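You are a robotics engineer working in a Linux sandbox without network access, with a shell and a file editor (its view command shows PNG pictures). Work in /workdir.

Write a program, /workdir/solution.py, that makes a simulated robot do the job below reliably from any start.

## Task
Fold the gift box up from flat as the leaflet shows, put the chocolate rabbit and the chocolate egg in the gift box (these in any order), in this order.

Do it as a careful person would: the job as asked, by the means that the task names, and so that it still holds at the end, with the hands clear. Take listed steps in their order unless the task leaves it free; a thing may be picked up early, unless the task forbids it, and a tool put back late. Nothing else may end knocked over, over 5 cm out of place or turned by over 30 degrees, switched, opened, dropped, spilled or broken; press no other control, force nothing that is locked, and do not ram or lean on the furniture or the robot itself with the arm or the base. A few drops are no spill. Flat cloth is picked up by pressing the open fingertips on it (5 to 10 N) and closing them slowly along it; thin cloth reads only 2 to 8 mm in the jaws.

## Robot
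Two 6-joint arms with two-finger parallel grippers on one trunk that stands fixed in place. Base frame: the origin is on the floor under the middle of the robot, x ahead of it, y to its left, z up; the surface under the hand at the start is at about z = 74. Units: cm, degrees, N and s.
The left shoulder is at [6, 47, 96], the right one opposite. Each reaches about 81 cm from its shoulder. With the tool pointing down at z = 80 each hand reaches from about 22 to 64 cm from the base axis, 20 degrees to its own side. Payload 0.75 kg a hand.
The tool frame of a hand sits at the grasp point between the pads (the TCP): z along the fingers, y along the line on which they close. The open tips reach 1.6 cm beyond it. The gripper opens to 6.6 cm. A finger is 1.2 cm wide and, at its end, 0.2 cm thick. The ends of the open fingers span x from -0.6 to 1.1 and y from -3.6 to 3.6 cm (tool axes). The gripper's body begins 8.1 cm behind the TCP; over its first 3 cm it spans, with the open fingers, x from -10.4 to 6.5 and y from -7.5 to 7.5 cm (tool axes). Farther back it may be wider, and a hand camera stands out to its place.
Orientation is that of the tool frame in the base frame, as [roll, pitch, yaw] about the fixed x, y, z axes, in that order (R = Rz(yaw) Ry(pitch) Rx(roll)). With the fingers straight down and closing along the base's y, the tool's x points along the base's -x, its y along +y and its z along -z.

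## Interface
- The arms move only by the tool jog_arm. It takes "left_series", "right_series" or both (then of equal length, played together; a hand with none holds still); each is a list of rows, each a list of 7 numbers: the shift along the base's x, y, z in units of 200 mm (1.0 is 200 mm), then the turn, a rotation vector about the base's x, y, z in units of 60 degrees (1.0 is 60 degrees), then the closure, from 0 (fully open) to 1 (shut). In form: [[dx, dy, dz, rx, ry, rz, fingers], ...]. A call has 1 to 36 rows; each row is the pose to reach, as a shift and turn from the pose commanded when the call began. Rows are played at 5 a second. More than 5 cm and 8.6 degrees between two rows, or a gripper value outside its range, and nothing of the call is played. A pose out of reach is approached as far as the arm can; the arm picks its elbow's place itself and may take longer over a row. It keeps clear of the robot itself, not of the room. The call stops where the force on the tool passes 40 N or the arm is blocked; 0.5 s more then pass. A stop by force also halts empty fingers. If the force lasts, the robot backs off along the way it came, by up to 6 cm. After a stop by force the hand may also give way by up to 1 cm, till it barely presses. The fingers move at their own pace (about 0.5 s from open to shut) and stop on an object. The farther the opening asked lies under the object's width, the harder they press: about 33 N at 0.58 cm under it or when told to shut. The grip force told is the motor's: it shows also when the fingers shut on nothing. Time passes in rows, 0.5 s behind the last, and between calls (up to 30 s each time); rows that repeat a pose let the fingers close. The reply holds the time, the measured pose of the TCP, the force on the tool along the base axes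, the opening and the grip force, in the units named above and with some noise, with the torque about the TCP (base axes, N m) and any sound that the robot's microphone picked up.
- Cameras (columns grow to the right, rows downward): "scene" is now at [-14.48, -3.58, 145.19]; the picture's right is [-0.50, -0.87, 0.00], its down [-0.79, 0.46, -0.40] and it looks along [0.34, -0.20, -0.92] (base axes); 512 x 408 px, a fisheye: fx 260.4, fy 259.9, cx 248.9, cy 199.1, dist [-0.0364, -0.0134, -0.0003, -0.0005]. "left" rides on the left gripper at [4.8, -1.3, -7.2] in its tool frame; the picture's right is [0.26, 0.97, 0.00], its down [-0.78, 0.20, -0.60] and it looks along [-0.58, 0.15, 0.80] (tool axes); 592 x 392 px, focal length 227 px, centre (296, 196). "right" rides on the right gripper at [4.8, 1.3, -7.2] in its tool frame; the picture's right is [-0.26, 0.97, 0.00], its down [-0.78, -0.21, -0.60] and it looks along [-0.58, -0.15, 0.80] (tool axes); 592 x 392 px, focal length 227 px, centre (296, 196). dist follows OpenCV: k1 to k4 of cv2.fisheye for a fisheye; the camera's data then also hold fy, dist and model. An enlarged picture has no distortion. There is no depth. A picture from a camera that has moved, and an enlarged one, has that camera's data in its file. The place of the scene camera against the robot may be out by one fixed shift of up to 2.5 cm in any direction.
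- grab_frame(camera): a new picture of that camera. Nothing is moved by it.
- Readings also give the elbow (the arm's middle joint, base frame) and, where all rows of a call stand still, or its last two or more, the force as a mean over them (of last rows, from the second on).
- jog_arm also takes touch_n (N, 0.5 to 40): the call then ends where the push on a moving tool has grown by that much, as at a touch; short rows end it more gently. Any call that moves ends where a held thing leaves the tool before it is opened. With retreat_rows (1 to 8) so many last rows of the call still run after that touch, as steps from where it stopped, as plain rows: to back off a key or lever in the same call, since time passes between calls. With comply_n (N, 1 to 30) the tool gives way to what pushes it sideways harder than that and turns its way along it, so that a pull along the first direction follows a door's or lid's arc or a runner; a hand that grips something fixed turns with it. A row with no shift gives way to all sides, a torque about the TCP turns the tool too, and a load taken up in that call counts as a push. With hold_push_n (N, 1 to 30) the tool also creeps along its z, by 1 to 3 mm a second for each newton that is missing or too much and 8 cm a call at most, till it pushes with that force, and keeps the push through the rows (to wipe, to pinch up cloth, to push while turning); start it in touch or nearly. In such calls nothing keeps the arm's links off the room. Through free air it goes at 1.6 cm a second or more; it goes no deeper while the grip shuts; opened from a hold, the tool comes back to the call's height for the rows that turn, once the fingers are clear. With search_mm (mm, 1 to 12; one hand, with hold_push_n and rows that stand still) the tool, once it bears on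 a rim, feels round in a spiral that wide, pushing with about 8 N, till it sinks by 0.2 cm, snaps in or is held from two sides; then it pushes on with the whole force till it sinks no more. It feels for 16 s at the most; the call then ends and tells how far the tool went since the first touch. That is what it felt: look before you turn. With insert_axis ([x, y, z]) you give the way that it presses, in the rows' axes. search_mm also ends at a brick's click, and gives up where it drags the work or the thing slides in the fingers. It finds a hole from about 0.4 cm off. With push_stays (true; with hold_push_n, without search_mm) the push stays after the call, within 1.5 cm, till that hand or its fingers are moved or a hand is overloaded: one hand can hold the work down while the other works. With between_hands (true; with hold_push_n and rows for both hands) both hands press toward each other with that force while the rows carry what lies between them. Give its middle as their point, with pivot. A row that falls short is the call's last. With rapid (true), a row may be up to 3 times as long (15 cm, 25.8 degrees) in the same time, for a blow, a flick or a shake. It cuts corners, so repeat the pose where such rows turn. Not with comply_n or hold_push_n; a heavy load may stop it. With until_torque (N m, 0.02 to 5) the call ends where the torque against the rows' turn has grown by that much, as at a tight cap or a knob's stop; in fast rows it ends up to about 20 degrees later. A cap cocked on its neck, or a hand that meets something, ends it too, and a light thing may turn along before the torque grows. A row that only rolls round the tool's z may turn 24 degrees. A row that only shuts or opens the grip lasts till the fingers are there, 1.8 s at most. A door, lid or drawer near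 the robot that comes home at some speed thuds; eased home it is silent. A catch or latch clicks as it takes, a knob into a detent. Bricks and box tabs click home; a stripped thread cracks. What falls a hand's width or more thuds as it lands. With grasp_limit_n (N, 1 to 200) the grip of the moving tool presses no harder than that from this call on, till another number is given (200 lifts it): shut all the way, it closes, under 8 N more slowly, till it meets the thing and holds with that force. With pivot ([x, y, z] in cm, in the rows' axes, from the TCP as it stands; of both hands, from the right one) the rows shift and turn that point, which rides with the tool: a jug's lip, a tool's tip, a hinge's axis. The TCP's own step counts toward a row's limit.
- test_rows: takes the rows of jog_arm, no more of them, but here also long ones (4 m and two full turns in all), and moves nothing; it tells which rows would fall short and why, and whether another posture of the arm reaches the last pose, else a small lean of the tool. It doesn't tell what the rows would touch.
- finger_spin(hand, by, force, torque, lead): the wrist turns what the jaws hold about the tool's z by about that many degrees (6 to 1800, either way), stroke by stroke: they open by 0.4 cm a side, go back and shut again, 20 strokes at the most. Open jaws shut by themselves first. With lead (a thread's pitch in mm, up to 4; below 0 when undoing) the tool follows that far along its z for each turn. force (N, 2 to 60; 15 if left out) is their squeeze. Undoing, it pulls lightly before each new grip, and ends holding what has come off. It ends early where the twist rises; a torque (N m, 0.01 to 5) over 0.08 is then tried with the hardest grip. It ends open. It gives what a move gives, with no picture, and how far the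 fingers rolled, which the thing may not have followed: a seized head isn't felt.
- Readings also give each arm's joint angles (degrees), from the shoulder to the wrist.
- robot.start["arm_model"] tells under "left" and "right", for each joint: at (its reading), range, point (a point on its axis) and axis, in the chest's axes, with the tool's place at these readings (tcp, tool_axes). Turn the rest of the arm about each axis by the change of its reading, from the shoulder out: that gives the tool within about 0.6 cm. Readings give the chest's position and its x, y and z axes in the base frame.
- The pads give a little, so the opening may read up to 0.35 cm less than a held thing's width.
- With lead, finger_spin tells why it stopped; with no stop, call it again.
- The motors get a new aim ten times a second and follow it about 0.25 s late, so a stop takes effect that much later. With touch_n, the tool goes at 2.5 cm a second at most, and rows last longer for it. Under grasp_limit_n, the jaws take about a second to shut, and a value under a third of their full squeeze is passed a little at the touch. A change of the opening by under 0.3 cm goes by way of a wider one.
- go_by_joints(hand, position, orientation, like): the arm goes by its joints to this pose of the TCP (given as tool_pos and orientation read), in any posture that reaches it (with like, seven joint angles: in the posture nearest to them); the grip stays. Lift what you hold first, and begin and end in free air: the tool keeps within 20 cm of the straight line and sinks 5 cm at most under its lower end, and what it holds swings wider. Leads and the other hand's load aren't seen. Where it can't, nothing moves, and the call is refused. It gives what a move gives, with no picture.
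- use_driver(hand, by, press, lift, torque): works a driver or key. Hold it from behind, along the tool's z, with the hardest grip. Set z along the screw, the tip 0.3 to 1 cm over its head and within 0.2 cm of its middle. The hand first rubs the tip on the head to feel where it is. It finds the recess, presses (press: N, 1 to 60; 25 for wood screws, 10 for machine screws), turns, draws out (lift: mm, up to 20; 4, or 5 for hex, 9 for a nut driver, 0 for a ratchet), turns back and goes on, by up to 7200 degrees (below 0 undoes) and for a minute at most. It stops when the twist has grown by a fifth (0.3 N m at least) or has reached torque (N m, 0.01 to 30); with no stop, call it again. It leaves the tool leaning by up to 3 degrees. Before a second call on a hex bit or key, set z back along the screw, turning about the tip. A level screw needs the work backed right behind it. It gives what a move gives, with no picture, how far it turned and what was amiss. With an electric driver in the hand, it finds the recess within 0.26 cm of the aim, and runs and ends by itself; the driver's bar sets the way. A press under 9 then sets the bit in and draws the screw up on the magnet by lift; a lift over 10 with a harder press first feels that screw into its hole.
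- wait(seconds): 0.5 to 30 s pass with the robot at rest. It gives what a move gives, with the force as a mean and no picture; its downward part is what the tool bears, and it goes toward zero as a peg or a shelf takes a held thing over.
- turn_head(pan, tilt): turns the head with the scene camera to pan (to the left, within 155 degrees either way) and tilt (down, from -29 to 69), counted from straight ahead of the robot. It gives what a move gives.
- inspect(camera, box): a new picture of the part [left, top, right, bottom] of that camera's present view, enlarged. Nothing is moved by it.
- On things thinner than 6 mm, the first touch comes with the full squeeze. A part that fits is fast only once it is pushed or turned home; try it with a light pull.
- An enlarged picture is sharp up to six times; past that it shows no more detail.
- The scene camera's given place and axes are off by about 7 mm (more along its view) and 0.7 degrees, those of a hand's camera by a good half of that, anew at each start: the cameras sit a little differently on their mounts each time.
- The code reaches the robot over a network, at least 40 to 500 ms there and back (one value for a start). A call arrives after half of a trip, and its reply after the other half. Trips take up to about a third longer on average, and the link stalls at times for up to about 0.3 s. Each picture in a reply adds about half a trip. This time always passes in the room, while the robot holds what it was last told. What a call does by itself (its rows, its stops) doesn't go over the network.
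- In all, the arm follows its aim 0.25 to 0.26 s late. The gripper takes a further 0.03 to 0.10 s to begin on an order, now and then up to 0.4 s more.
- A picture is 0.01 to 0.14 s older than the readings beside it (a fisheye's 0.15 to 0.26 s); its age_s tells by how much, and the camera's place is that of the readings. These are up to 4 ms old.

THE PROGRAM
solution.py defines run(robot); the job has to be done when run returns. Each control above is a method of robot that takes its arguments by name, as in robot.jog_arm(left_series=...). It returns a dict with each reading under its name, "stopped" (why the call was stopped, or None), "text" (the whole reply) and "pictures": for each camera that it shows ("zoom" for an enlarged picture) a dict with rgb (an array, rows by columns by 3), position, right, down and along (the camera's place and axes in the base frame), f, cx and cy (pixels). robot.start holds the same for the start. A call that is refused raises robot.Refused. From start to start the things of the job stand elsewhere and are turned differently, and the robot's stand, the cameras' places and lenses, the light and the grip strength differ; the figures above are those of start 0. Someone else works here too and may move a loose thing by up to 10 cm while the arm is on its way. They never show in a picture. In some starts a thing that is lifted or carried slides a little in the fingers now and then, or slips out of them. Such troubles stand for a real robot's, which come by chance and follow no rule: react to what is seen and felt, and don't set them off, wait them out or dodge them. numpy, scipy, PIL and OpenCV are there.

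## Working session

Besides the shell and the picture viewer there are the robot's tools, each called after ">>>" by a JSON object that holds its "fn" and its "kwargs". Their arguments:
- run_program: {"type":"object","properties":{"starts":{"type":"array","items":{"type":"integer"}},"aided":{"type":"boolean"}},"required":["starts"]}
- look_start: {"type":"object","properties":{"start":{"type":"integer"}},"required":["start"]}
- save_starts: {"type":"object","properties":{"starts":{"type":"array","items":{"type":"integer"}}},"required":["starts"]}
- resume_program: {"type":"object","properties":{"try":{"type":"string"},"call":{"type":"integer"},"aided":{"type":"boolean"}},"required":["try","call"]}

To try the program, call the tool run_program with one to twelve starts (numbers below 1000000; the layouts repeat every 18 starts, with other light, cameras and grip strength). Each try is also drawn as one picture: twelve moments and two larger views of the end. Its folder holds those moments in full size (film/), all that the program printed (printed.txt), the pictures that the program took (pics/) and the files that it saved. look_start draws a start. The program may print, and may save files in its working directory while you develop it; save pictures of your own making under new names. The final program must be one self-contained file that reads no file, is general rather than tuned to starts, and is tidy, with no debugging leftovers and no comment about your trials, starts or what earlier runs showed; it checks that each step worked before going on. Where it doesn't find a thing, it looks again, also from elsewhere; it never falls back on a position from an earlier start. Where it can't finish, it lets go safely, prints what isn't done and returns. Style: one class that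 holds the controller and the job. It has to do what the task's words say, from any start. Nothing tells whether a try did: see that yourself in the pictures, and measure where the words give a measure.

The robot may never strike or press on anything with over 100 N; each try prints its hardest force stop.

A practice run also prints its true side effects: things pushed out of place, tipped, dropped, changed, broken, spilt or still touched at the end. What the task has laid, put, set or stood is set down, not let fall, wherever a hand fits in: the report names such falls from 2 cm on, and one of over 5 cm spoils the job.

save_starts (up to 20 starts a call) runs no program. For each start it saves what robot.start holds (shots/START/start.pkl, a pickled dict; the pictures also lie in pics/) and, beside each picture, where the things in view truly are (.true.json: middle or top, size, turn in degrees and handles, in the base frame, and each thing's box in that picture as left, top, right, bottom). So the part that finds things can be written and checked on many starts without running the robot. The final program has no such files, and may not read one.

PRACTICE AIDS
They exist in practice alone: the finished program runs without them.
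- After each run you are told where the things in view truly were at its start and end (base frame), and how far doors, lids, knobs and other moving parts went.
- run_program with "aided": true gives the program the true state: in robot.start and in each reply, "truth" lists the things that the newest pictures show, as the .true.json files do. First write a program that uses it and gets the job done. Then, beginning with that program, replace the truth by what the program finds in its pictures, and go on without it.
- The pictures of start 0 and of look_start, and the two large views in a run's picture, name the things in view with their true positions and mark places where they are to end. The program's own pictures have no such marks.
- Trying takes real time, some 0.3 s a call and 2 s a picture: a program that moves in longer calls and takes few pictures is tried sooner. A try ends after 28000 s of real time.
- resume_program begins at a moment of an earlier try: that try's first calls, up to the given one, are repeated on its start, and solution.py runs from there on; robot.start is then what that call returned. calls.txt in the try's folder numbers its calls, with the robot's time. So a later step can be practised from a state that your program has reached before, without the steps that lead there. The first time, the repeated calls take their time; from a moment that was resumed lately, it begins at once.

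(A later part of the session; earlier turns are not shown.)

```bash
cd /workdir; cat dev/p4_fold.py
```

```text
    # ------------------------------------------------------------ folding

    def drag(self, middle, yaw):
        """Slide the blank to a pose with a fingertip on each end flap."""
        poses = [(self.middle + (middle - self.middle) * part, self.yaw + (yaw - self.yaw) * part)
                 for part in np.linspace(0, 1, int(max(np.linalg.norm(middle - self.middle),
                                                       abs(yaw - self.yaw) / 5)) + 2)]
        tracks, axes = {}, {}
        for k, hand in self.hands.items():
            options = [([place + turn(Z * angle) @ [x, 11.7 * k, CARD] for place, angle in poses],
                        oriented(-X * k * 20, k * spin)) for spin in (0, 90) for x in (0, 2.5, -2.5, 4.5, -4.5)]
            tracks[k], axes[k] = max(options, key=lambda option: min(
                1.5, *(self.clearance(k, option[0][end], option[1], 0) for end in (0, -1))))
            hand.point = TIP
        self.drive({k: [(tracks[k][0] + 12 * Z, axes[k], 0), (tracks[k][0] + 7 * Z,)] for k in SIDES}, degrees=7)
        self.drive({k: [(tracks[k][0] + 1.2 * Z,)] for k in SIDES}, free=True)
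        self.confirm_box()
        self.drive({k: [(tracks[k][0],)] for k in SIDES}, step=0.5)
        self.touch(SIDES, CARD)
        self.drive({k: [(None,)] * 2 for k in SIDES}, {k: -11 * Z for k in SIDES}, loading=True)
        self.drive({k: [(np.r_[point[:2], self.aim(k)[2]],) for point in tracks[k][1:]] for k in SIDES}, dwell=2)
        self.middle, self.yaw = middle, yaw

    def crease(self, k):
        """Pin the other long wall and tip the blank up by the edge of this one, which loosens the crease there."""
        def arc(angle):
            return -HALF_WIDTH + 16.95 * cos(angle), 0.8, table + 16.95 * sin(angle)

        def along(angle):
            return -9 * cos(angle - 6), 0, -9 * sin(angle - 6)

        self.line_up(k, (10, 25, -90))
        self.hands[k].point = (0.6, OPEN / 2, 1.6)
        self.work(k, (12.1, 2.8, 8), (11.9, 0.8, 1.5), free=True)
        lean = max(range(0, -13, -3), key=lambda lean: min(0.7, self.clearance(
            -k, self.spot(-k, 7.6, 0.8, CARD), self.facing(-k, lean, *HOLDING[1:]), 0)))
        self.hold(-k, 7.6, 0.8, lean=lean)
        table = self.feel_table(k, 11.8, 0.8)
        self.work(k, arc(0), push=[(-1, 0, 0), (-2, 0, 0), (-4, 0, -1)], step=0.35)
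        self.work(k, *[arc(0)] * 4, push=(-9, 0, -1), brace=(-2.7, 0, -17))
        for angles in ((1, 2, 3.5, 5, 7, 9), (11, 13.5, 16, 18.5, 21), (24, 27, 30, 33, 36, 36)):
            self.work(k, *map(arc, angles), push=along(angles[-1]), step=1)
        self.work(k, *map(arc, (32, 28, 24, 20)), push=(-3, 0, 0), step=2)
        self.work(k, (12.1, 0.8, 4), push=(0, 0, 0), brace=(0, 0, -10), step=1)

    def raise_wall(self, k):
        """Get a fingertip under the loosened long wall and lay it far over, so that it stays upright."""
        def edge(angle, under):
            return 6 + WALL * cos(angle), 3, WALL * sin(angle) - under

        def face(angle, radius=4.0):
            return (HALF_WIDTH + radius * cos(angle) + 0.2 * sin(angle), 3,
                    0.15 + radius * sin(angle) - 0.2 * cos(angle))

        self.line_up(k, (11, 28, -90))
        self.hands[k].point = (0.6, OPEN / 2, 1.6)
        self.work(k, (12, 5, 8), (12, 3, 1.5), free=True)
        self.hold(-k, 0.7, 1.5)
        table = self.feel_table(k, 12, 3)
        self.work(k, (11.8, 3, table + 0.05), (10.8, 3, table + 0.05), push=[(0, 0, 0)], step=0.6)
        self.work(k, edge(15, 0.85), edge(20, 0.9), push=(-6, 0, 1), brace=(-2, 0, -17), step=0.7)
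        self.work(k, *map(edge, (30, 40, 50, 60, 70), (1.0, 1.1, 1.2, 1.4, 1.5)), push=(-4, 0, 0), step=0.7)
        self.work(k, *map(face, (90, 100, 110, 120, 130, 138), (3.2, 3.5, 3.8, 4, 4, 4)), push=(-3, 0, -3.5), step=0.7)
        self.work(k, face(150), push=(-4.5, 0, -7), step=0.2, dwell=2)
        self.call("wait", seconds=10)
        self.folds["wall", k] = 90
        self.work(k, *map(face, range(130, 79, -10)), (9, 3, 3.5), push=(0, 0, 0), brace=(0, 0, -10), step=1)
        self.work(k, (9, 5, 8))

    def fold_ears(self, k, walls):
        """Take each named ear of this end between the jaws and sweep it far into the box."""
        def at(x, y, z, lean):
            return x * side, y, z, (lean * side, 15, 90)

        self.line_up(k, (0, 15, 90), 3.6)
        self.hold(-k, 0, 3)
        for side in walls:
            self.hands[k].point = (0, -1.8 * side, 1.6)
            self.work(k, at(9.3, 12.8, 8, 0), at(9.3, 12.8, 1.4, 0), free=True)
            for places in ([(6.3, 12.9, 14)], [(4.2, 12.2, 14)], [(2.9, 10.3, 8)], [(2.9, 8, 0), (4, 6.3, -6)],
                           [(5.1, 5.8, -8)]):
                self.work(k, *(at(x, y, 1.4, lean) for x, y, lean in places), step=1, degrees=3, dwell=1)
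            self.call("wait", seconds=1)
            self.folds["ear", k, side] = 90
            self.work(k, at(4, 6.5, 1.5, -5), at(2.9, 8.5, 1.6, 0), at(2.9, 11.5, 2, 0), at(2.9, 12.5, 8, 0), step=1.5)

    def right_walls(self, k):
        """Push both long walls in, and then the ears of this end, until they stand straight."""
        self.line_up(k, (0, 15, 90), 4.5)
        self.hold(-k, 0, 3)
        for side in SIDES:
            self.hands[k].point = (0, -2.25 * side, 1.6)
            self.work(k, (9.8 * side, 4, 8), (9.8 * side, 4, 3.5))
            self.work(k, (6.4 * side, 4, 3.5), step=1, dwell=1)
            self.work(k, (8.5 * side, 4, 3.5), (8.5 * side, 4, 8))
        self.hands[k].point = TIP
        self.work(k, (0, 12.3, 7.5, (0, 10, 90), OPEN), (0, 12.3, 3), free=True)
        self.work(k, (0, 9.0, 3), step=0.7, dwell=1)
        self.work(k, (0, 11.5, 3), (0, 11.5, 8))

    def curl_flap(self, k):
        """Lift the end flap's last panel by its edge and lay it over, so that it stays upright."""
        def at(lean, *places):
            return [(0, y, table + z, (0, lean, 0)) for y, z in places]

        def face(*angles):
            return [(TOP_HINGE + 3.3 * cos(a) + 0.15 * sin(a), 0.15 + 3.3 * sin(a) - 0.15 * cos(a)) for a in angles]

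        self.line_up(k, (0, 10, 0))
        self.hands[k].point = (0.25, k * OPEN / 2, 1.6)
        self.work(k, (0, 20.3, 9), (0, 20.3, 1.5), free=True)
        self.hold(-k, 0, 3.3)
        table = self.feel_table(k, 0, 20.2)
        self.work(k, *at(10, (19.2, 0)), push=[(0, -1, 0), (0, -2, 0), (0, -4, -1)], step=0.35)
        self.work(k, *at(10, *[(19.2, 0)] * 4), push=(0, -7, -1))
        edge, angles = self.own(k, self.tip(k))[1], (2, 5, 9, 14, 20, 26, 32, 38)
        self.work(k, *at(10, *((edge - 5.2 + 5.2 * cos(a), 5.2 * sin(a)) for a in angles)),
                  push=[(0, -7 * cos(a - 14), -7 * sin(a - 14)) for a in angles], step=1, dwell=10)
        self.work(k, *at(10, (19.5, 3.2)), push=(0, 0, 0))
        self.work(k, *at(10, (20.6, 2.2), (20.3, 0.2)), step=1.5)
        self.work(k, *at(10, (19.05, 0.25), (18.5, 1.5)), push=(0, -1, 0), step=0.6)
        self.work(k, *at(10, (17.7, 2.6), (16.6, 3.2)), push=(0, -2, 0), step=0.6)
        self.work(k, *at(10, (15.3, 3.4), (14.3, 3.3)), push=(0, -3, 0), step=0.6)
        self.work(k, *at(15, *face(105, 120)), push=(0, -2, -2), step=0.7, dwell=2)
        self.work(k, *at(22, *face(135)), push=(0, -2, -3), step=0.7, dwell=2)
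        self.work(k, *at(22, *face(145, 155)), push=(0, -1.5, -4), step=0.7, dwell=2)
        self.call("wait", seconds=8)
        self.work(k, *at(22, *face(135, 120, 105, 90), (16, 3.5)), push=(0, 0, 0), step=1)

    def lift_end(self, k):
        """Grip the curled panel and lift the end wall by it, which loosens the wall's crease."""
        def at(angle):
            lean = -angle / 2
            return (0, HALF_LENGTH + WALL * cos(angle) + 2.05 * sin(lean),
                    0.15 + WALL * sin(angle) + 2.05 * cos(lean), (0, lean, 0))

        self.hands[k].point = TIP
        self.work(k, (0, TOP_HINGE, 5, (0, 10, 0), 4))
        self.work(k, (0, TOP_HINGE, 2.2, UPRIGHT), free=True)
        self.set_jaws(k, 0, rows=4, grasp_limit_n=200)
        self.work(k, *map(at, (8, 16, 24, 32, 40)), push=(0, -1, 3), step=1, dwell=10)
        self.work(k, at(32), at(24), push=(0, 0, 0), step=1)
        self.set_jaws(k, 5.3)

    def roll_end(self, k):
        """Raise the end wall with the outer finger and hold it there, while the inner one rolls the flap in."""
        def outer(y, z, lean=38, opening=OPEN):
            return 0, y - opening / 2 * cos(lean), z + opening / 2 * sin(lean), (0, lean, 0), opening

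        def face(angle, radius):
            return outer(HALF_LENGTH + radius * cos(angle) + 0.2 * sin(angle),
                         0.15 + radius * sin(angle) - 0.2 * cos(angle))

        self.work(k, outer(15.5, 4, 10), outer(15.8, 2))
        self.work(k, outer(15.5, 0.5), free=True)
        self.work(k, outer(13.2, 0.5), outer(12.4, 1.5), push=(0, -2, 1), step=0.7)
        self.work(k, *map(face, (40, 50, 60, 70, 78), (3.5, 3.6, 3.7, 3.8, 3.9)), push=(0, -3, 0), step=0.7, dwell=1)
        self.work(k, outer(9.35, 4.1), push=(0, -4, 0), step=0.3, dwell=3)
        self.work(k, *(outer(9.35, 4.1, 38 - 1.25 * i, OPEN - 0.41 * i) for i in range(1, 9)), step=0.15, dwell=1)
        opening = self.hands[k].opening
        self.work(k, *(outer(9.35, 4.2, lean, opening) for lean in (21, 14)), push=(0, -3.5, -1.5), degrees=2.5, dwell=1)
        self.work(k, *(outer(9.35, 4.1, lean, opening) for lean in (7, 0)), push=(0, -3, -3.5), degrees=2.5, dwell=1)
        self.work(k, outer(9.35, 3, 0, opening), push=(0, -2, -4), step=0.25, dwell=1)
        self.work(k, outer(9.35, 2, 0, opening), push=(0, -1.5, -3.5), step=0.25, dwell=1)
        self.work(k, outer(9.35, 1.8, 0, 2.9), outer(9.35, 1.6, 0, 2.5), push=(0, -1, -2), step=0.12, dwell=1)
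        self.work(k, outer(9.35, 1.5, 0, 2.1), outer(9.35, 1.5, 0, 1.7), push=(0, -1, -1), step=0.12, dwell=1)

    def latch(self, k):
        """Pinch the double wall at its foot and ease the pinch while drawing it down: its tabs click into the slots."""
        clicks = self.clicks
        for _ in range(3):
            self.work(k, (0, 8.95, 1.5, UPRIGHT, 0), push=(0, 0, 0), step=0.15, dwell=5, grasp_limit_n=200)
            for height, squeeze, press in ((1.1, 9, 9), (0.8, 5, 7), (0.6, 3, 4)):
                self.work(k, (0, 8.95, height), push=[(0, 0, -press)], step=0.08, dwell=3, grasp_limit_n=squeeze)
            self.set_jaws(k, 2.6, grasp_limit_n=200)
            if self.clicks > clicks:
                break
            self.work(k, (0, 8.5, 2.2), (0, 8.5, 1.5), push=[(0, 0, 0)], free=True)
        self.work(k, (0, 9, 8.5), push=[(0, 0, 0)])

    def bring_box(self, x, short, beyond):
        """Have the box lie square and x cm ahead, within these margins, where both hands reach all of it."""
        near = self.leaflet_gap([[x + 17, WORK_Y + y, TABLE] for y in (-15, 0, 15)]) < 1
        middle, yaw = np.array([x, WORK_Y, TABLE]), np.clip(self.leaflet[1], -8, 8) if near else 0
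        for _ in range(4):
            if -short < self.middle[0] - x < beyond and abs(self.middle[1] - WORK_Y) < 2.5 and abs(self.yaw - yaw) < 5:
                return
            self.drag(middle - 0.2 * X, yaw + 0.05 * (yaw - self.yaw))
            self.stand_by()
            self.locate_box()
        raise RuntimeError("the blank does not slide into place")

    def room_ahead(self, back):
        """The farthest place in easy reach at which the box's middle is so far from the leaflet."""
        places = np.arange(34.5, 30, -0.25)
        return next((x for x in places if self.leaflet_gap([[x + back, WORK_Y + y, TABLE] for y in (-3, 3, 9)]) > 0),
                    places[-1])
```

```bash
cd /workdir; cat dev/p5_job.py; cat dev/wrap.py; cat dev/e14.py dev/e15.py; cat dev/mk.sh dev/ed.py dev/lg.sh dev/lc.sh dev/brief.py
```

```text
    # ------------------------------------------------------------ the chocolates

    def sight(self, picture, name):
        """Note where a picture shows a chocolate on the table; gives it, or None."""
        for thing in find_chocolates(picture):
            if thing.name == name and self.leaflet_gap([[*thing.place, TABLE]]) > 1:
                self.things[name] = thing
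                return thing
        return None

    def find(self, name):
        """Look for a chocolate where it last was, then all over the mat, then through the hands' cameras."""
        self.stand_aside()
        views = [(self.things[name].place, (13, 13))] if name in self.things else []
        for middle, reach in views + [((42, y), (24, 26)) for y in (25, -25, 0)]:
            if self.sight(self.zoom(middle, reach), name):
                return self.things[name]
        for k in SIDES:
            for x, y in ((36, 38), (40, 22), (40, 6), (30, 6)):
                view = np.array([x, k * y, TABLE + 16]), oriented(-X * k * RESTING[1], 0), OPEN
                if self.clearance(k, *view) < 1:
                    continue
                self.drive({k: [view]}, step=3.5)
                if self.sight(self.hand_picture(k), name):
                    self.stand_aside()
                    return self.things[name]
            self.stand_aside()
        raise RuntimeError(f"the {name} is nowhere to be seen")

    def obstacles(self, name):
        """Balls on the edges of the box and in the other chocolate."""
        edges = np.vstack([np.linspace(corners, np.roll(corners, 1, 0), 12).reshape(-1, 3)
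                           for _, corners in panels(self.folds)])
        edges = self.middle + edges[edges[:, 2] > 1.5] @ turn(Z * self.yaw).T
        others = [placed_balls(thing)[0] for other, thing in self.things.items() if other != name]
        return np.vstack([np.c_[edges, np.full(len(edges), CARD / 2)], *others])

    def plan_grasp(self, thing, place, yaw):
        """How to take a chocolate to a place, gripped along a yaw there (if any), with room and the least lean."""
        balls, grip = placed_balls(thing)
        around, head = self.obstacles(thing.name), balls[balls[:, 2] > grip[2] + 3]
        near_side = 1 if thing.place[1] + place[1] > 2 * self.middle[1] else -1
        turns = [0] if yaw is None else (yaw - thing.yaw) % 180 - np.array([0, 180])
        best = None
        for lean in (0, 10, 20, 30):
            for k, heading, spin in product(SIDES, range(0, 360 if lean else 1, 45),
                                            (thing.yaw + 90) % 180 - np.array([0, 180])):
                axes = oriented(turn(Z * heading) @ X * lean, spin)
                point = np.r_[grip[:2], max(grip[2], TABLE + 1.2 + OPEN / 2 * abs(axes[2, 1]))]
                tips = axes @ np.subtract(TIP, PADS)
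                room = min(self.clearance(k, point + tips, axes, OPEN, around),
                           self.clearance(k, point + tips + 9 * Z, axes, OPEN),
                           hand_gap(point - axes @ PADS, axes, 5, head) + 1)
                for angle in turns if room > -1 else ():
                    if max(abs(spin), abs(spin + angle)) > 155:
                        continue
                    there = self.clearance(k, np.r_[place, point[2] + CARD] + turn(Z * angle) @ tips,
                                           turn(Z * angle) @ axes, 5.6, around)
                    score = min(room, there + 0.5, 1) - lean / 30 - (abs(spin) + abs(angle)) / 900 + 0.3 * k * near_side
                    if min(room, there) > -1 and (best is None or score > best.score):
                        best = SimpleNamespace(k=k, point=point, axes=axes, turn=angle, room=min(room, there), score=score)
            if best and best.score > 0.95 - lean / 30:
                break
        return best

    def pick(self, name, place, yaw):
        """Grip a chocolate, after a close look from above it; gives the grasp."""
        thing = self.things[name]
        for _ in range(4):
            grasp = self.plan_grasp(thing, place, yaw)
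            if grasp is None:
                raise RuntimeError(f"no hand has room to take the {name}")
            k = self.worker = grasp.k
            self.hands[k].point = PADS
            balls = placed_balls(thing)[0]
            hover = np.r_[grasp.point[:2], max((balls[:, 2] + balls[:, 3]).max() + 3, TABLE + 8.5)]
            turning = [np.clip(hover[0], 32, 42), hover[1], TABLE + 18]
            self.drive({k: [(turning, grasp.axes, OPEN), (np.r_[hover[:2], TABLE + 14],), (hover,)]},
                       step=3.5, degrees=7, free=True)
            seen = self.sight(self.hand_picture(k), name)
            if seen and np.linalg.norm(seen.place - thing.place) < 2 and abs(sin(seen.yaw - thing.yaw)) < sin(25):
                break
            self.stand_aside()
            thing = seen or self.find(name)
        else:
            raise RuntimeError(f"the {name} is not where it seemed to be")
        change = (seen.yaw - thing.yaw + 90) % 180 - 90
        grasp.axes, grasp.turn = turn(Z * change) @ grasp.axes, grasp.turn - change
        grasp.point[:2] = seen.place
        self.drive({k: [(np.r_[seen.place, hover[2] - 1.5], grasp.axes)]}, step=1, free=True)
        self.drive({k: [(grasp.point + 0.5 * Z,)]}, step=1.2, dwell=2)
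        if self.tip(k)[2] > grasp.point[2] + 1.5:
            raise RuntimeError(f"the fingers do not get down beside the {name}")
        self.drive({k: [(grasp.point,)]}, step=0.3, free=True)
        self.set_jaws(k, 0, rows=8, grasp_limit_n=GENTLE)
        if self.width(k) < 3.5:
            raise RuntimeError(f"the fingers have missed the {name}")
        return grasp

    def carry(self, name, grasp, place):
        """Carry a gripped chocolate to above a place: low over the table, and higher only over what is in the way."""
        k, around = grasp.k, self.obstacles(name)
        line = np.linspace(grasp.point[:2], place, int(np.linalg.norm(place - grasp.point[:2]) / 2) + 2)
        apart = np.linalg.norm(line[:, None] - around[:, :2], axis=2) - around[:, 3]
        lifts = 1.5 + (around[:, 2] + around[:, 3] - TABLE - 2 * (apart - 6).clip(0)).max(1, initial=0)
        roomy = [x > DECK + 12 and self.leaflet_gap([[x + 12, y, TABLE + 10]]) > 0 for x, y in line[1:-1]]
        parts = np.cumsum([0, *roomy, 1]) / (sum(roomy) + 1)
        self.carrying = True
        self.drive({k: [(grasp.point + lifts[0] * Z,)]}, step=1, dwell=1)
        self.drive({k: [(np.r_[point, grasp.point[2] + lift], turn(Z * grasp.turn * part) @ grasp.axes)
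                        for point, lift, part in zip(line, lifts, parts)]}, free=True)

    def put(self, name, grasp, place, floor):
        """Set the carried chocolate down on a floor of that height and draw the hand off it."""
        k, point = grasp.k, np.r_[place, grasp.point[2] + floor]
        self.drive({k: [(np.r_[place, self.aim(k)[2]],), (point + Z,)]}, step=1.2, free=True)
        if self.width(k) < 3.5:
            raise RuntimeError(f"the {name} has slipped out of the fingers")
        self.drive({k: [(point - 0.25 * Z,)]}, step=0.3, dwell=2)
        self.carrying = False
        self.set_jaws(k, min(OPEN, self.width(k) + 1.4), rows=6)
        self.things[name].place = place
        self.drive({k: [(point + 10 * Z,)]}, step=1.5, grasp_limit_n=200)

    def in_the_way(self, name, place):
        """Whether a chocolate at a place would be touched as the blank is brought in and folded."""
        margin, work = ((4.5, (18, 26)), (9, (24, 34)))[name == "rabbit"]
        for part in np.linspace(0, 1, 5):
            middle = self.middle[:2] + part * ([WORK_X, WORK_Y] - self.middle[:2])
            own = np.abs((place - middle) @ turn(Z * self.yaw * (1 - part))[:2, :2])
            if np.linalg.norm((own - [HALF_WIDTH + WALL, FLAP_EDGE]).clip(0)) < margin:
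                return True
        return bool(np.all(np.abs(place - [WORK_X - 1.5, WORK_Y]) < work))

    def park(self, name):
        """Stand a chocolate at the nearest place that is out of the way."""
        thing, other = self.find(name), self.obstacles(name)[:, :2]
        places = [place for place in map(np.array, product(np.arange(36.0, 47, 2), np.arange(-46.0, 47)))
                  if not any(self.in_the_way(name, place + [0, y]) for y in (-2.5, 2.5))
                  and np.linalg.norm(other - place, axis=1).min(initial=np.inf) > 10]
        if not places:
            raise RuntimeError(f"there is no place for the {name} to wait")
        place = min(places, key=lambda place: np.linalg.norm(place - thing.place))
        grasp = self.pick(name, place, None)
        self.carry(name, grasp, place)
        self.put(name, grasp, place, 0)

    def in_the_box(self, name):
        return bool(np.all(np.abs(self.own(LEFT, np.r_[self.things[name].place, TABLE])[:2]) < (4.3, 6.8)))

    def stow(self, name):
        """Set a chocolate into the end of the box that is farther from the other one."""
        def berth():
            return self.spot(end, 0, 3.9, 0)[:2]

        other = next(thing for other, thing in self.things.items() if other != name)
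        end = max(SIDES, key=lambda k: np.linalg.norm(self.spot(k, 0, 3.9, 0)[:2] - other.place))
        grasp = self.pick(name, berth(), self.yaw)
        yaw = self.yaw
        self.glance()
        self.carry(name, grasp, berth())
        if self.glance():
            self.drive({grasp.k: [(np.r_[berth(), self.aim(grasp.k)[2]],
                                   turn(Z * (self.yaw - yaw)) @ self.hands[grasp.k].axes)]}, free=True)
        self.put(name, grasp, berth(), CARD)

    # ------------------------------------------------------------ the job

    def until(self, done, step, look, tries=4):
        """Repeat a step until a look shows that it has worked."""
        for _ in range(tries):
            try:
                step()
            except RuntimeError as trouble:
                print(f"trying again: {trouble}")
                self.back_off()
            look()
            if done():
                return
        raise RuntimeError(f"it did not work in {tries} tries")

    def look(self):
        """Measure where the box lies and how its panels stand."""
        self.stand_by()
        self.locate_box()
        self.folds = measure_folds(self.picture, self.middle, self.yaw, self.folds)

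    def clear_space(self):
        """Move the chocolates that are in the way of the folding."""
        picture = self.zoom((42, 0), (20, 44))
        for name in CHOCOLATES:
            def clear():
                return not self.in_the_way(name, self.things[name].place)

            self.sight(picture, name)
            if not clear():
                self.until(clear, lambda: self.park(name), lambda: self.find(name))
                self.stand_by()
                self.locate_box()

    def fold(self, done, place, *steps):
        """Bring the box to a place (x, margins) and fold on it until the pictures show the step done."""
        def attempt():
            self.clear_space()
            if place:
                self.bring_box(*place)
            for step in steps:
                step()

        self.until(done, attempt, self.look)

    def fold_walls(self):
        near = self.room_ahead(16)
        self.fold(lambda: self.folds["wall", RIGHT] >= 8, (near, 1.5, 0.8), lambda: self.crease(LEFT))
        self.fold(lambda: self.folds["wall", LEFT] >= 7, (36.8, 0.6, 1.5), lambda: self.crease(RIGHT))
        self.fold(lambda: self.folds["wall", RIGHT] >= 79, (36.8, 0.8, 1.8), lambda: self.raise_wall(RIGHT))
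        self.fold(lambda: self.folds["wall", LEFT] >= 79, (near, 1.5, 0.8), lambda: self.raise_wall(LEFT))

    def fold_corners(self):
        def flat_ears(k):
            return [side for side in (k, -k) if self.folds["ear", k, side] < 60]

        for k in SIDES:
            self.fold(lambda: not flat_ears(k), (34.5, 1.5, 2), lambda: self.fold_ears(k, flat_ears(k)))
        self.fold(lambda: min(self.folds["wall", k] for k in SIDES) >= 77, None, lambda: self.right_walls(RIGHT))

    def fold_end(self, k):
        def latched():
            return self.clicks > clicks and self.folds["end", k] >= 75 and self.folds["flap", k] >= 100

        clicks = self.clicks
        self.fold(latched, None, lambda: self.curl_flap(k), lambda: self.lift_end(k),
                  lambda: self.roll_end(k), lambda: self.latch(k))

    def put_in(self, name):
        def look():
            self.find(name)
            self.spot_box(self.middle)

        look()
        self.until(lambda: self.in_the_box(name), lambda: self.stow(name), look, tries=6)

    def prepare(self):
        self.survey()
        self.calibrate()
        for name in CHOCOLATES:
            self.find(name)
        self.locate_box()

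    def job(self):
        steps = [("find the things", self.prepare),
                 ("raise the long walls", self.fold_walls),
                 ("fold the ears in", self.fold_corners),
                 ("fold and latch the left end", lambda: self.fold_end(LEFT)),
                 ("fold and latch the right end", lambda: self.fold_end(RIGHT)),
                 ("put the egg into the box", lambda: self.put_in("egg")),
                 ("put the rabbit into the box", lambda: self.put_in("rabbit"))]
        for index, (_, step) in enumerate(steps):
            try:
                step()
            except RuntimeError as trouble:
                self.back_off()
                print(f"Stopped: {trouble}. Not done: {'; '.join(what for what, _ in steps[index:])}.")
                return
        print("Done: the box is folded and latched, and both chocolates are in it.")


import pickle, glob, traceback, time
np.set_printoptions(precision=1, suppress=True, linewidth=200)
def hands_gap(a,b):
    if np.linalg.norm(a[0]-b[0])>40: return 20.
    def boxes(o):
        w=o/2; B=[(-2.6,2.6,-7.6,7.6,-11.5,-7.0),(-10.6,-2.6,-2.3,2.3,-13,-8),(2.6,6.5,-2.6,2.6,-8.8,-5.8),(-2.8,2.8,-3,3,-22,-11)]
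        for z0,z1,a,t in((-7,-3,1.7,2.8),(-3,-0.7,1.3,1.9),(-0.7,1.6,0.9,1.0)): B+=[(-a,a,w,w+t,z0,z1),(-a,a,-w-t,-w,z0,z1)]
        return np.array(B).reshape(-1,3,2)
    best=99
    for u,v in((a,b),(b,a)):
        Q=((hand_shape(u[2])@u[1].T+u[0]-v[0])@v[1])[:,None,:]; B=boxes(v[2])
        d=np.maximum(B[:,:,0]-Q,Q-B[:,:,1]); best=min(best,(np.linalg.norm(np.maximum(d,0),axis=2)+np.minimum(d.max(2),0)).min())
    return best
class Dev(GiftBoxRobot):
    def __init__(s,robot,resume=None):
        d=dict(log=open('log.txt','w'),n=0,states={},shots=[],last={},tag='',truth={})
        if resume:
            run,n=resume; st=pickle.load(open(glob.glob(f'/workdir/runs/{run}*')[0]+'/states.pkl','rb'))
            s.__dict__.update(pickle.loads(st[max(k for k in st if k<=n)])); s.__dict__.update(d); s.robot=robot; s.n=n; s.reading={**s.reading,**robot.start}
            s.states={k:v for k,v in st.items() if k<=n}
            if s.scene is not None: s.scene['rgb']=np.zeros((408,512,3),np.uint8)
        else: s.__dict__.update(d); GiftBoxRobot.__init__(s,robot)
    def say(s,*a): print(*a,file=s.log); s.log.flush()
    def snap(s):
        d={k:v for k,v in s.__dict__.items() if k not in('log','states','shots','robot','picture')}
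        d['reading']={k:v for k,v in s.reading.items() if k not in('pictures','truth')}; d['picture']=None
        if s.scene is not None: d['scene']={k:v for k,v in s.scene.items() if k!='rgb'}
        s.states[s.n]=pickle.dumps(d)
    def save(s):
        pickle.dump(s.states,open('states.pkl','wb')); pickle.dump(s.shots,open('shots.pkl','wb'))
    def call(s,c,**a):
        s.n+=1; r=GiftBoxRobot.call(s,c,**a)
        for t in r.get('truth',[]): s.truth[t['name']]=t
        if r['stopped']: s.say('   STOP',r['stopped'][:150])
        for l in r['text'].split('\n'):
            if 'short' in l or l.startswith('heard'): s.say('   ',l[:170])
        return r
    def keep(s,p,kind):
        q=dict(p); q['rgb']=cv2.imencode('.png',p['rgb'])[1]
        s.shots.append(dict(n=s.n,tag=s.tag,kind=kind,pic=q,truth=dict(s.truth),middle=s.middle,yaw=s.yaw,poses={k:s.read_pose(k) for k in SIDES})); s.snap(); return p
    def zoom(s,m,r): return s.keep(GiftBoxRobot.zoom(s,m,r),'zoom')
    def hand_picture(s,k): return s.keep(GiftBoxRobot.hand_picture(s,k),NAMES[k])
    def changes(s):
        o=''
        for n,t in sorted(s.truth.items()):
            if 'now' in t and n.startswith('gift'):
                if abs(t['now']-s.last.get(n,0))>1.5: o+=' '+''.join(w[0] for w in n.split()[2:]).upper()+f"={t['now']:.0f}"; s.last[n]=t['now']
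            elif n in('gift box','chocolate rabbit','chocolate egg'):
                v=np.r_[t['centre'],t['yaw']/8,t['tilt']/8]
                if np.abs(v-s.last.get(n,0)).max()>0.25: o+=f" {n.split()[1]}={t['centre']}{t['yaw']:.0f},{t['tilt']}"; s.last[n]=v
        return o
    def play(s,series,**o):
        if len(series)==2 or True:
            n=len(next(iter(series.values()))); P={k:series.get(k,[(*s.hands[k].sent,s.hands[k].opening)]*n) for k in SIDES}
            g=min(hands_gap(P[1][i],P[-1][i]) for i in range(0,n,2))
            if g<-0.1: s.say('   gap %.1f'%g)
        GiftBoxRobot.play(s,series,**o)
    def drive(s,ways,*a,**o):
        try: GiftBoxRobot.drive(s,ways,*a,**o)
        finally:
            t=f'#{s.n}'
            for k in ways: t+=f" {NAMES[k][0]}{s.own(k,s.tip(k))} e{(s.tip(k)-s.aim(k))@s.own_axes(k)} F{np.linalg.norm(s.reading[NAMES[k]+'_wrist_force']):.0f} w{s.width(k):.1f}"
            s.say(t+s.changes()); s.snap()
    def glance(s):
        m=s.middle; far=GiftBoxRobot.glance(s); t=s.truth.get('gift box'); s.snap()
        s.say(f'#{s.n} glance',*(('none',) if m is s.middle else (s.middle[:2]-m[:2],)),*(('err',s.middle[:2]-t['centre'][:2]) if t else ()),'FAR' if far else ''); return far
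    def look(s):
        GiftBoxRobot.look(s); s.say('   folds',' '.join(f'{n[0][0]}{v}' for n,v in s.folds.items())); s.snap()
    def sight(s,p,name):
        t=GiftBoxRobot.sight(s,p,name); T=s.truth.get('chocolate '+name)
        s.say(f'#{s.n} {name}',*((f'r{t.rest}',t.place,f'y{t.yaw%360:.0f} m{t.misfit:.2f}') if t else ('unseen',)),*(('true',T['centre'][:2],T['yaw']) if T else ())); s.snap(); return t
    def plan_grasp(s,*a):
        g=GiftBoxRobot.plan_grasp(s,*a); s.say('   grasp',*((g.k,tilt_and_spin(g.axes)[0][:2],'spin %.0f'%tilt_and_spin(g.axes)[1],'turn %.0f room %.1f'%(g.turn,g.room)) if g else ('none',))); return g
    def locate_box(s):
        r=GiftBoxRobot.locate_box(s); t=s.truth.get('gift box'); s.snap()
        s.say(f'#{s.n} look',s.middle[:2],'%.1f scale %.3f'%(s.yaw,r),*(('err',s.middle[:2]-t['centre'][:2],'%.1f'%((s.yaw-t['yaw'])%180-90)) if t else ()),s.changes()); return r
def traced(name):
    f=getattr(GiftBoxRobot,name)
    def g(s,*a,**k):
        b=[x for x in a if isinstance(x,(str,int,list,tuple))]; s.tag=f'{name}{b}'; s.say(f'== {s.tag} #{s.n}'); s.snap()
        try: return f(s,*a,**k)
        except RuntimeError as e: s.say('ERR',name,e); raise
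        finally: s.save()
    setattr(Dev,name,g)
for name in 'survey calibrate drag crease raise_wall fold_ears right_walls curl_flap lift_end brace_walls roll_end latch seat pick put park stow back_off'.split():
    if hasattr(GiftBoxRobot,name): traced(name)
def run(robot):
    s=Dev(robot)
    try: s.job()
    finally: s.save()
def curl(s,k,L,fine=True):
        def at(lean, *places):
            return [(0, y, table + z, (0, lean, 0)) for y, z in places]
        def face(a,r=3.0):
            return (TOP_HINGE + r * cos(a) + 0.15 * sin(a), 0.15 + r * sin(a) - 0.15 * cos(a))
        def edge(a):
            d=np.interp(a,(15,90-L),(1.1,2.2)); y,z=face(a,5.2)
            return y-d*sin(L), z-d*cos(L)
        s.line_up(k, (0, 10, 0))
        s.hands[k].point = (0.25, k * OPEN / 2, 1.6)
        s.work(k, (0, 20.3, 9), (0, 20.3, 1.5), free=True)
        s.hold(-k, 0, 3.3)
        table = s.feel_table(k, 0, 20.2)
        s.work(k, *at(10, (19.2, 0)), push=[(0, -1, 0), (0, -2, 0), (0, -4, -1)], step=0.35)
        s.work(k, *at(10, *[(19.2, 0)] * 4), push=(0, -7, -1))
        e, angles = s.own(k, s.tip(k))[1], (2, 5, 9, 14, 20, 26, 32, 38)
        s.work(k, *at(10, *((e - 5.2 + 5.2 * cos(a), 5.2 * sin(a)) for a in angles)),
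                  push=[(0, -7 * cos(a - 14), -7 * sin(a - 14)) for a in angles], step=1, dwell=10)
        s.work(k, *at(10, (19.5, 3.2)), push=(0, 0, 0))
        s.work(k, *at(L, (20.6, 2.2), (20.3, 0.35)), step=1.5)
        s.work(k, *at(L, edge(15), edge(25)), push=(0, -2, 0), step=0.5)
        for a in np.linspace(25,90-L,4)[1:]: s.work(k, *at(L, edge(a)), push=(0, -3, 0), step=0.5)
        for a in (75,90,105): s.work(k, *at(L, face(a)), push=(0, -3.5, 0), step=0.5)
        s.work(k, *at(L, face(120)), push=(0, -2, -2), step=0.7, dwell=2)
        s.work(k, *at(L, face(135)), push=(0, -2, -3), step=0.7, dwell=2)
        s.work(k, *at(L, face(145), face(155)), push=(0, -1.5, -4), step=0.7, dwell=2)
        s.call("wait", seconds=8)
        s.work(k, *at(22, *map(face,(135, 120, 105, 90)), (16, 3.5)), push=(0, 0, 0), step=1)
def run(robot):
    s=Dev(robot,('075_start8',286))
    try:
        curl(s,1,30); s.look(); curl(s,-1,20)
    except RuntimeError as e: print('ERR',e)
    finally: s.save()
#!/bin/bash
cd /workdir/dev; cat p[1-9]_*.py wrap.py $1.py > ../solution.py; python3 -c "import ast;ast.parse(open('/workdir/solution.py').read())"
def sub(p,*pairs):
    p='/workdir/dev/'+p; t=open(p).read()
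    for a,b in zip(pairs[::2],pairs[1::2]):
        assert t.count(a)==1,(a,t.count(a)); t=t.replace(a,b)
    open(p,'w').write(t)
def put(p,name,text):
    """replace a method or function by name (text includes its def line)"""
    import re
    p='/workdir/dev/'+p; t=open(p).read(); m=re.search(r'^( *)def '+name+r'\(',t,re.M); ind=m.group(1)
    e=re.search(r'\n\n+(?= {0,%d}[^ \n])'%len(ind),t[m.start():]); end=m.start()+e.start() if e else len(t.rstrip())
    open(p,'w').write(t[:m.start()]+text.strip('\n')+t[end:])
#!/bin/bash
# lg.sh run [grep]: compact log
R=/workdir/runs/$1; [ -d $R ] || R=$(ls -d /workdir/runs/$1* | head -1); sed -e 's/\[ */[/g' -e 's/  */ /g' -e 's/ \]/]/g' -e 's/, 74.1\]/]/' $R/log.txt
#!/bin/bash
# lc.sh run from-pattern: only lines with changes
/workdir/dev/lg.sh $1 | awk "/$2/{f=1} f" | grep -vE "^#[0-9]+( [lr]\[[^]]*\] e\[[^]]*\] F[0-9]+ w[0-9.]+)+ ?$" | sed -e 's/stopped in //' -e 's/; the commanded.*//' | cut -c1-130
import sys,re,glob
# one line per step: the range and final value of each hinge that changed, stops and clicks
for R in sorted(glob.glob('/workdir/runs/'+sys.argv[1]+'*')):
    print('##',R.split('/')[-1]); out=[]; cur=None
    for l in open(R+'/log.txt'):
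        l=re.sub(r'\s+',' ',l.strip()).replace('[ ','[')
        if l.startswith('=='): cur=[l[3:],{},[]]; out.append(cur); continue
        if cur is None: continue
        for k,v in re.findall(r'\b([A-Z]{2,3})=(-?\d+)',l): cur[1].setdefault(k,[]).append(int(v))
        if re.match(r'STOP|ERR|gap|heard|cal|A,C|note',l): cur[2].append(l[:110].replace('heard','').replace('stopped in ',''))
        m=re.search(r'(rabbit|egg)=\S+ \S+ \S+',l)
        if m: cur[1][m.group(1)]=m.group(0)
        m=re.search(r'look.*err (\[.*?\] \S+)',l)
        if m: cur[1]['err']='e'+m.group(1)
    for n,d,x in out:
        print(n,*[v if isinstance(v,str) else f"{k}={str(max(v))+'>' if max(v)>v[-1]+3 else ''}{v[-1]}" for k,v in d.items()],*dict.fromkeys(x))
```

```bash
cd /workdir; cat dev/p2_see.py; ls runs | tail -20
```

```text
# ---------------------------------------------------------------- the folds

def panels(folds):
    """The corners of the blank's panels in the box frame, each with the number of its shade, from back to front.

    The folds are named ("wall", k), ("ear", k, side), ("end", k) and ("flap", k) in the hands' own coordinates.
    """
    def sheet(shade, k, origin, across, along, outline):
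        return shade, (origin + np.array(outline) @ [across, along] + Z * CARD / 2) * [k, k, 1]

    def rectangle(shade, k, origin, across, along, length, half):
        return sheet(shade, k, origin, across, along, [(0, -half), (length, -half), (length, half), (0, half)])

    low, high = [rectangle(1, 1, -HALF_WIDTH * X, X, Y, 2 * HALF_WIDTH, HALF_LENGTH)], []
    for k in SIDES:
        end, flap = folds["end", k], folds["end", k] + folds["flap", k]
        up = Y * cos(end) + Z * sin(end)
        low.append(rectangle(1 if end < 25 else 6 + k, k, HALF_LENGTH * Y, up, X, WALL, 6.35))
        (low if flap < 25 else high).append(rectangle(
            1 if flap < 25 else 7 + k, k, HALF_LENGTH * Y + WALL * up, Y * cos(flap) + Z * sin(flap), X, 4.9, 6.1))
    walls = {}
    for k in SIDES:
        angle, shade = folds["wall", k], 3 + k
        up, inward = X * cos(angle) + Z * sin(angle), Z * cos(angle) - X * sin(angle)
        walls[k] = [rectangle(shade, k, HALF_WIDTH * X, up, Y, 4.7, 9)]
        for end in SIDES:
            ear = folds["ear", end, end * k]
            walls[k].append(sheet(shade, k, HALF_WIDTH * X + 9 * end * k * Y, up,
                                  Y * end * k * cos(ear) + inward * sin(ear), EAR))
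    return low + walls[LEFT] + high + walls[RIGHT]


def measure_folds(picture, middle, yaw, folds):
    """The fold angles, starting from the given ones, at which the panels explain a scene picture best."""
    card, light = card_mask(picture), np.log(colours(picture)[1])
    card = cv2.morphologyEx(card.astype(np.uint8), cv2.MORPH_CLOSE, np.ones((3, 3))).ravel() > 0
    light, axes = light.ravel()[card], turn(Z * yaw)

    def misfit(trial):
        shades = np.zeros(picture["rgb"].shape[:2], np.uint8)
        for shade, corners in panels(trial):
            pixels = (16 * project(picture, middle + corners @ axes.T)).astype(np.int32)
            cv2.fillConvexPoly(shades, pixels, shade, shift=4)
        shades = shades.ravel()
        inside = shades[card]
        counts, sums, squares = (np.bincount(inside, weights, 9)[1:] for weights in (None, light, light ** 2))
        spread = squares - sums ** 2 / np.maximum(counts, 1)
        return np.count_nonzero((shades > 0) != card) + 3 * spread.sum()

    for _ in range(2):
        for name in [name for name in folds if name[0] != "flap"]:
            if name[0] == "end":
                trials = [{name: a, ("flap", name[1]): b} for a in (0, 20, 40, 60, 75, 90) for b in range(0, 181, 20)]
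            elif name[0] == "wall":
                # From the robot's side a low wall and a steep one can show alike, so keep to the expected kind.
                trials = [{name: a} for a in (range(0, 36) if folds[name] < 36 else range(36, 95, 2))]
            else:
                trials = [{name: a} for a in range(-15, 121, 15)]
            folds = min(({**folds, **trial} for trial in trials), key=misfit)
    return folds


# ---------------------------------------------------------------- the chocolates

def chocolate_blobs(picture):
    """The pixels of each patch of a picture that is redder than the mat, and the chocolate that its hue suggests."""
    red, green, blue = np.log(colours(picture, 0.6))
    mat = blue - red > np.percentile(blue - red, 70)
    redder, bluer = (layer - green - np.median((layer - green)[mat]) for layer in (red, blue))
    labels, _ = ndimage.label(ndimage.binary_opening(redder + 0.5 * bluer > 0.14, iterations=2))
    for label in np.flatnonzero(np.bincount(labels.ravel())[1:] > 150) + 1:
        blob = ndimage.binary_fill_holes(labels == label)
        distance = np.linalg.norm(on_level(picture, np.argwhere(blob).mean(0)[::-1], 2) - picture["position"])
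        cores, count = ndimage.label(ndimage.distance_transform_edt(blob) > 1.4 * picture["f"] / distance)
        parts = [blob]
        if count == 2:  # perhaps both chocolates, side by side
            nearest = cores[tuple(ndimage.distance_transform_edt(cores == 0, return_indices=True)[1])]
            parts += [blob & (nearest == core) for core in (1, 2)]
        for part in parts:
            brown = np.median(bluer[part]) < -0.24 * np.median(redder[part])
            yield np.argwhere(part)[:, ::-1], "rabbit" if brown else "egg"


def placed_balls(thing):
    """The balls that make up a chocolate where it rests, and the point to grip it by."""
    balls, rests = CHOCOLATES[thing.name]
    roll, grip = rests[thing.rest]
    points = np.vstack([balls[:, :3], grip]) @ turn(Y * roll).T @ turn(Z * (thing.yaw + 90 * bool(roll))).T
    points += np.r_[thing.place - points[-1, :2], TABLE - (points[:-1, 2] - balls[:, 3]).min()]
    return np.c_[points[:-1], balls[:, 3]], points[-1]


def fit_chocolate(picture, pixels, name):
    """The rest, place and yaw (of the line to grip along) in which a chocolate covers the given pixels best."""
    span, seen = np.ptp(pixels, axis=0).max(), on_level(picture, pixels, 2)[:, :2].mean(0)
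    corner, window = pixels.min(0) - span // 2, np.zeros((2 * span + 2, 2 * span + 2), np.uint8)
    window[tuple((pixels - corner).T[::-1])] = 1

    def drawn(rest, x):
        balls, _ = placed_balls(SimpleNamespace(name=name, rest=rest, place=x[:2], yaw=20 * x[2]))
        sizes = balls[:, 3] * picture["f"] / ((balls[:, :3] - picture["position"]) @ picture["along"]).clip(1)
        image = np.zeros_like(window)
        for centre, size in zip(16 * (project(picture, balls[:, :3]) - corner), 16 * sizes):
            cv2.circle(image, centre.astype(int).tolist(), int(size), 1, -1, shift=4)
        return image

    def misfit(x, rest):
        image = drawn(rest, x)
        return np.count_nonzero(image ^ window) / np.count_nonzero(image | window)

    starts = []
    for rest, yaw in product(range(len(CHOCOLATES[name][1])), range(0, 360, 20)):
        x = np.r_[seen, yaw / 20]
        shown = np.argwhere(drawn(rest, x))[:, ::-1] + corner
        x[:2] += seen - on_level(picture, shown, 2)[:, :2].mean(0) if len(shown) else 0
        starts.append((misfit(x, rest), rest, x))
    things = []
    for _, rest, x in sorted(starts, key=lambda start: start[0])[:4]:
        fit = minimize(misfit, x, (rest,), "Nelder-Mead",
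                       options=dict(initial_simplex=x + 0.4 * np.eye(4, 3, -1), xatol=0.02, fatol=0.002))
        things.append(SimpleNamespace(name=name, rest=rest, place=fit.x[:2], yaw=20 * fit.x[2], misfit=fit.fun))
    return min(things, key=lambda thing: thing.misfit)


def find_chocolates(picture):
    """The chocolates that a picture seems to show, the best fit first; foil can take on the hue of the card."""
    found = []
    for pixels, hue in chocolate_blobs(picture):
        seen = on_level(picture, pixels, 2)[:, :2]
        small, large = np.sqrt(np.linalg.eigvalsh(np.cov(seen.T)).clip(0))
        if 0.8 < small < 2.6 and large < 6.5 and np.all(np.abs(seen.mean(0) - (45, 0)) < (30, 57)):
            fits = [fit_chocolate(picture, pixels, name) for name in CHOCOLATES]
            found.append(min(fits, key=lambda thing: thing.misfit + 0.06 * (thing.name != hue)))
    return sorted((thing for thing in found if thing.misfit < 0.35), key=lambda thing: thing.misfit)
065_start18
065_start36
065_start54
068_start17
069_start17
069_start3
069_start8
070_start17
070_start3
070_start8
071_start3
071_start8
072_start3
073_start3
074_start3
075_start1
075_start12
075_start3
075_start8
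076_start8
```

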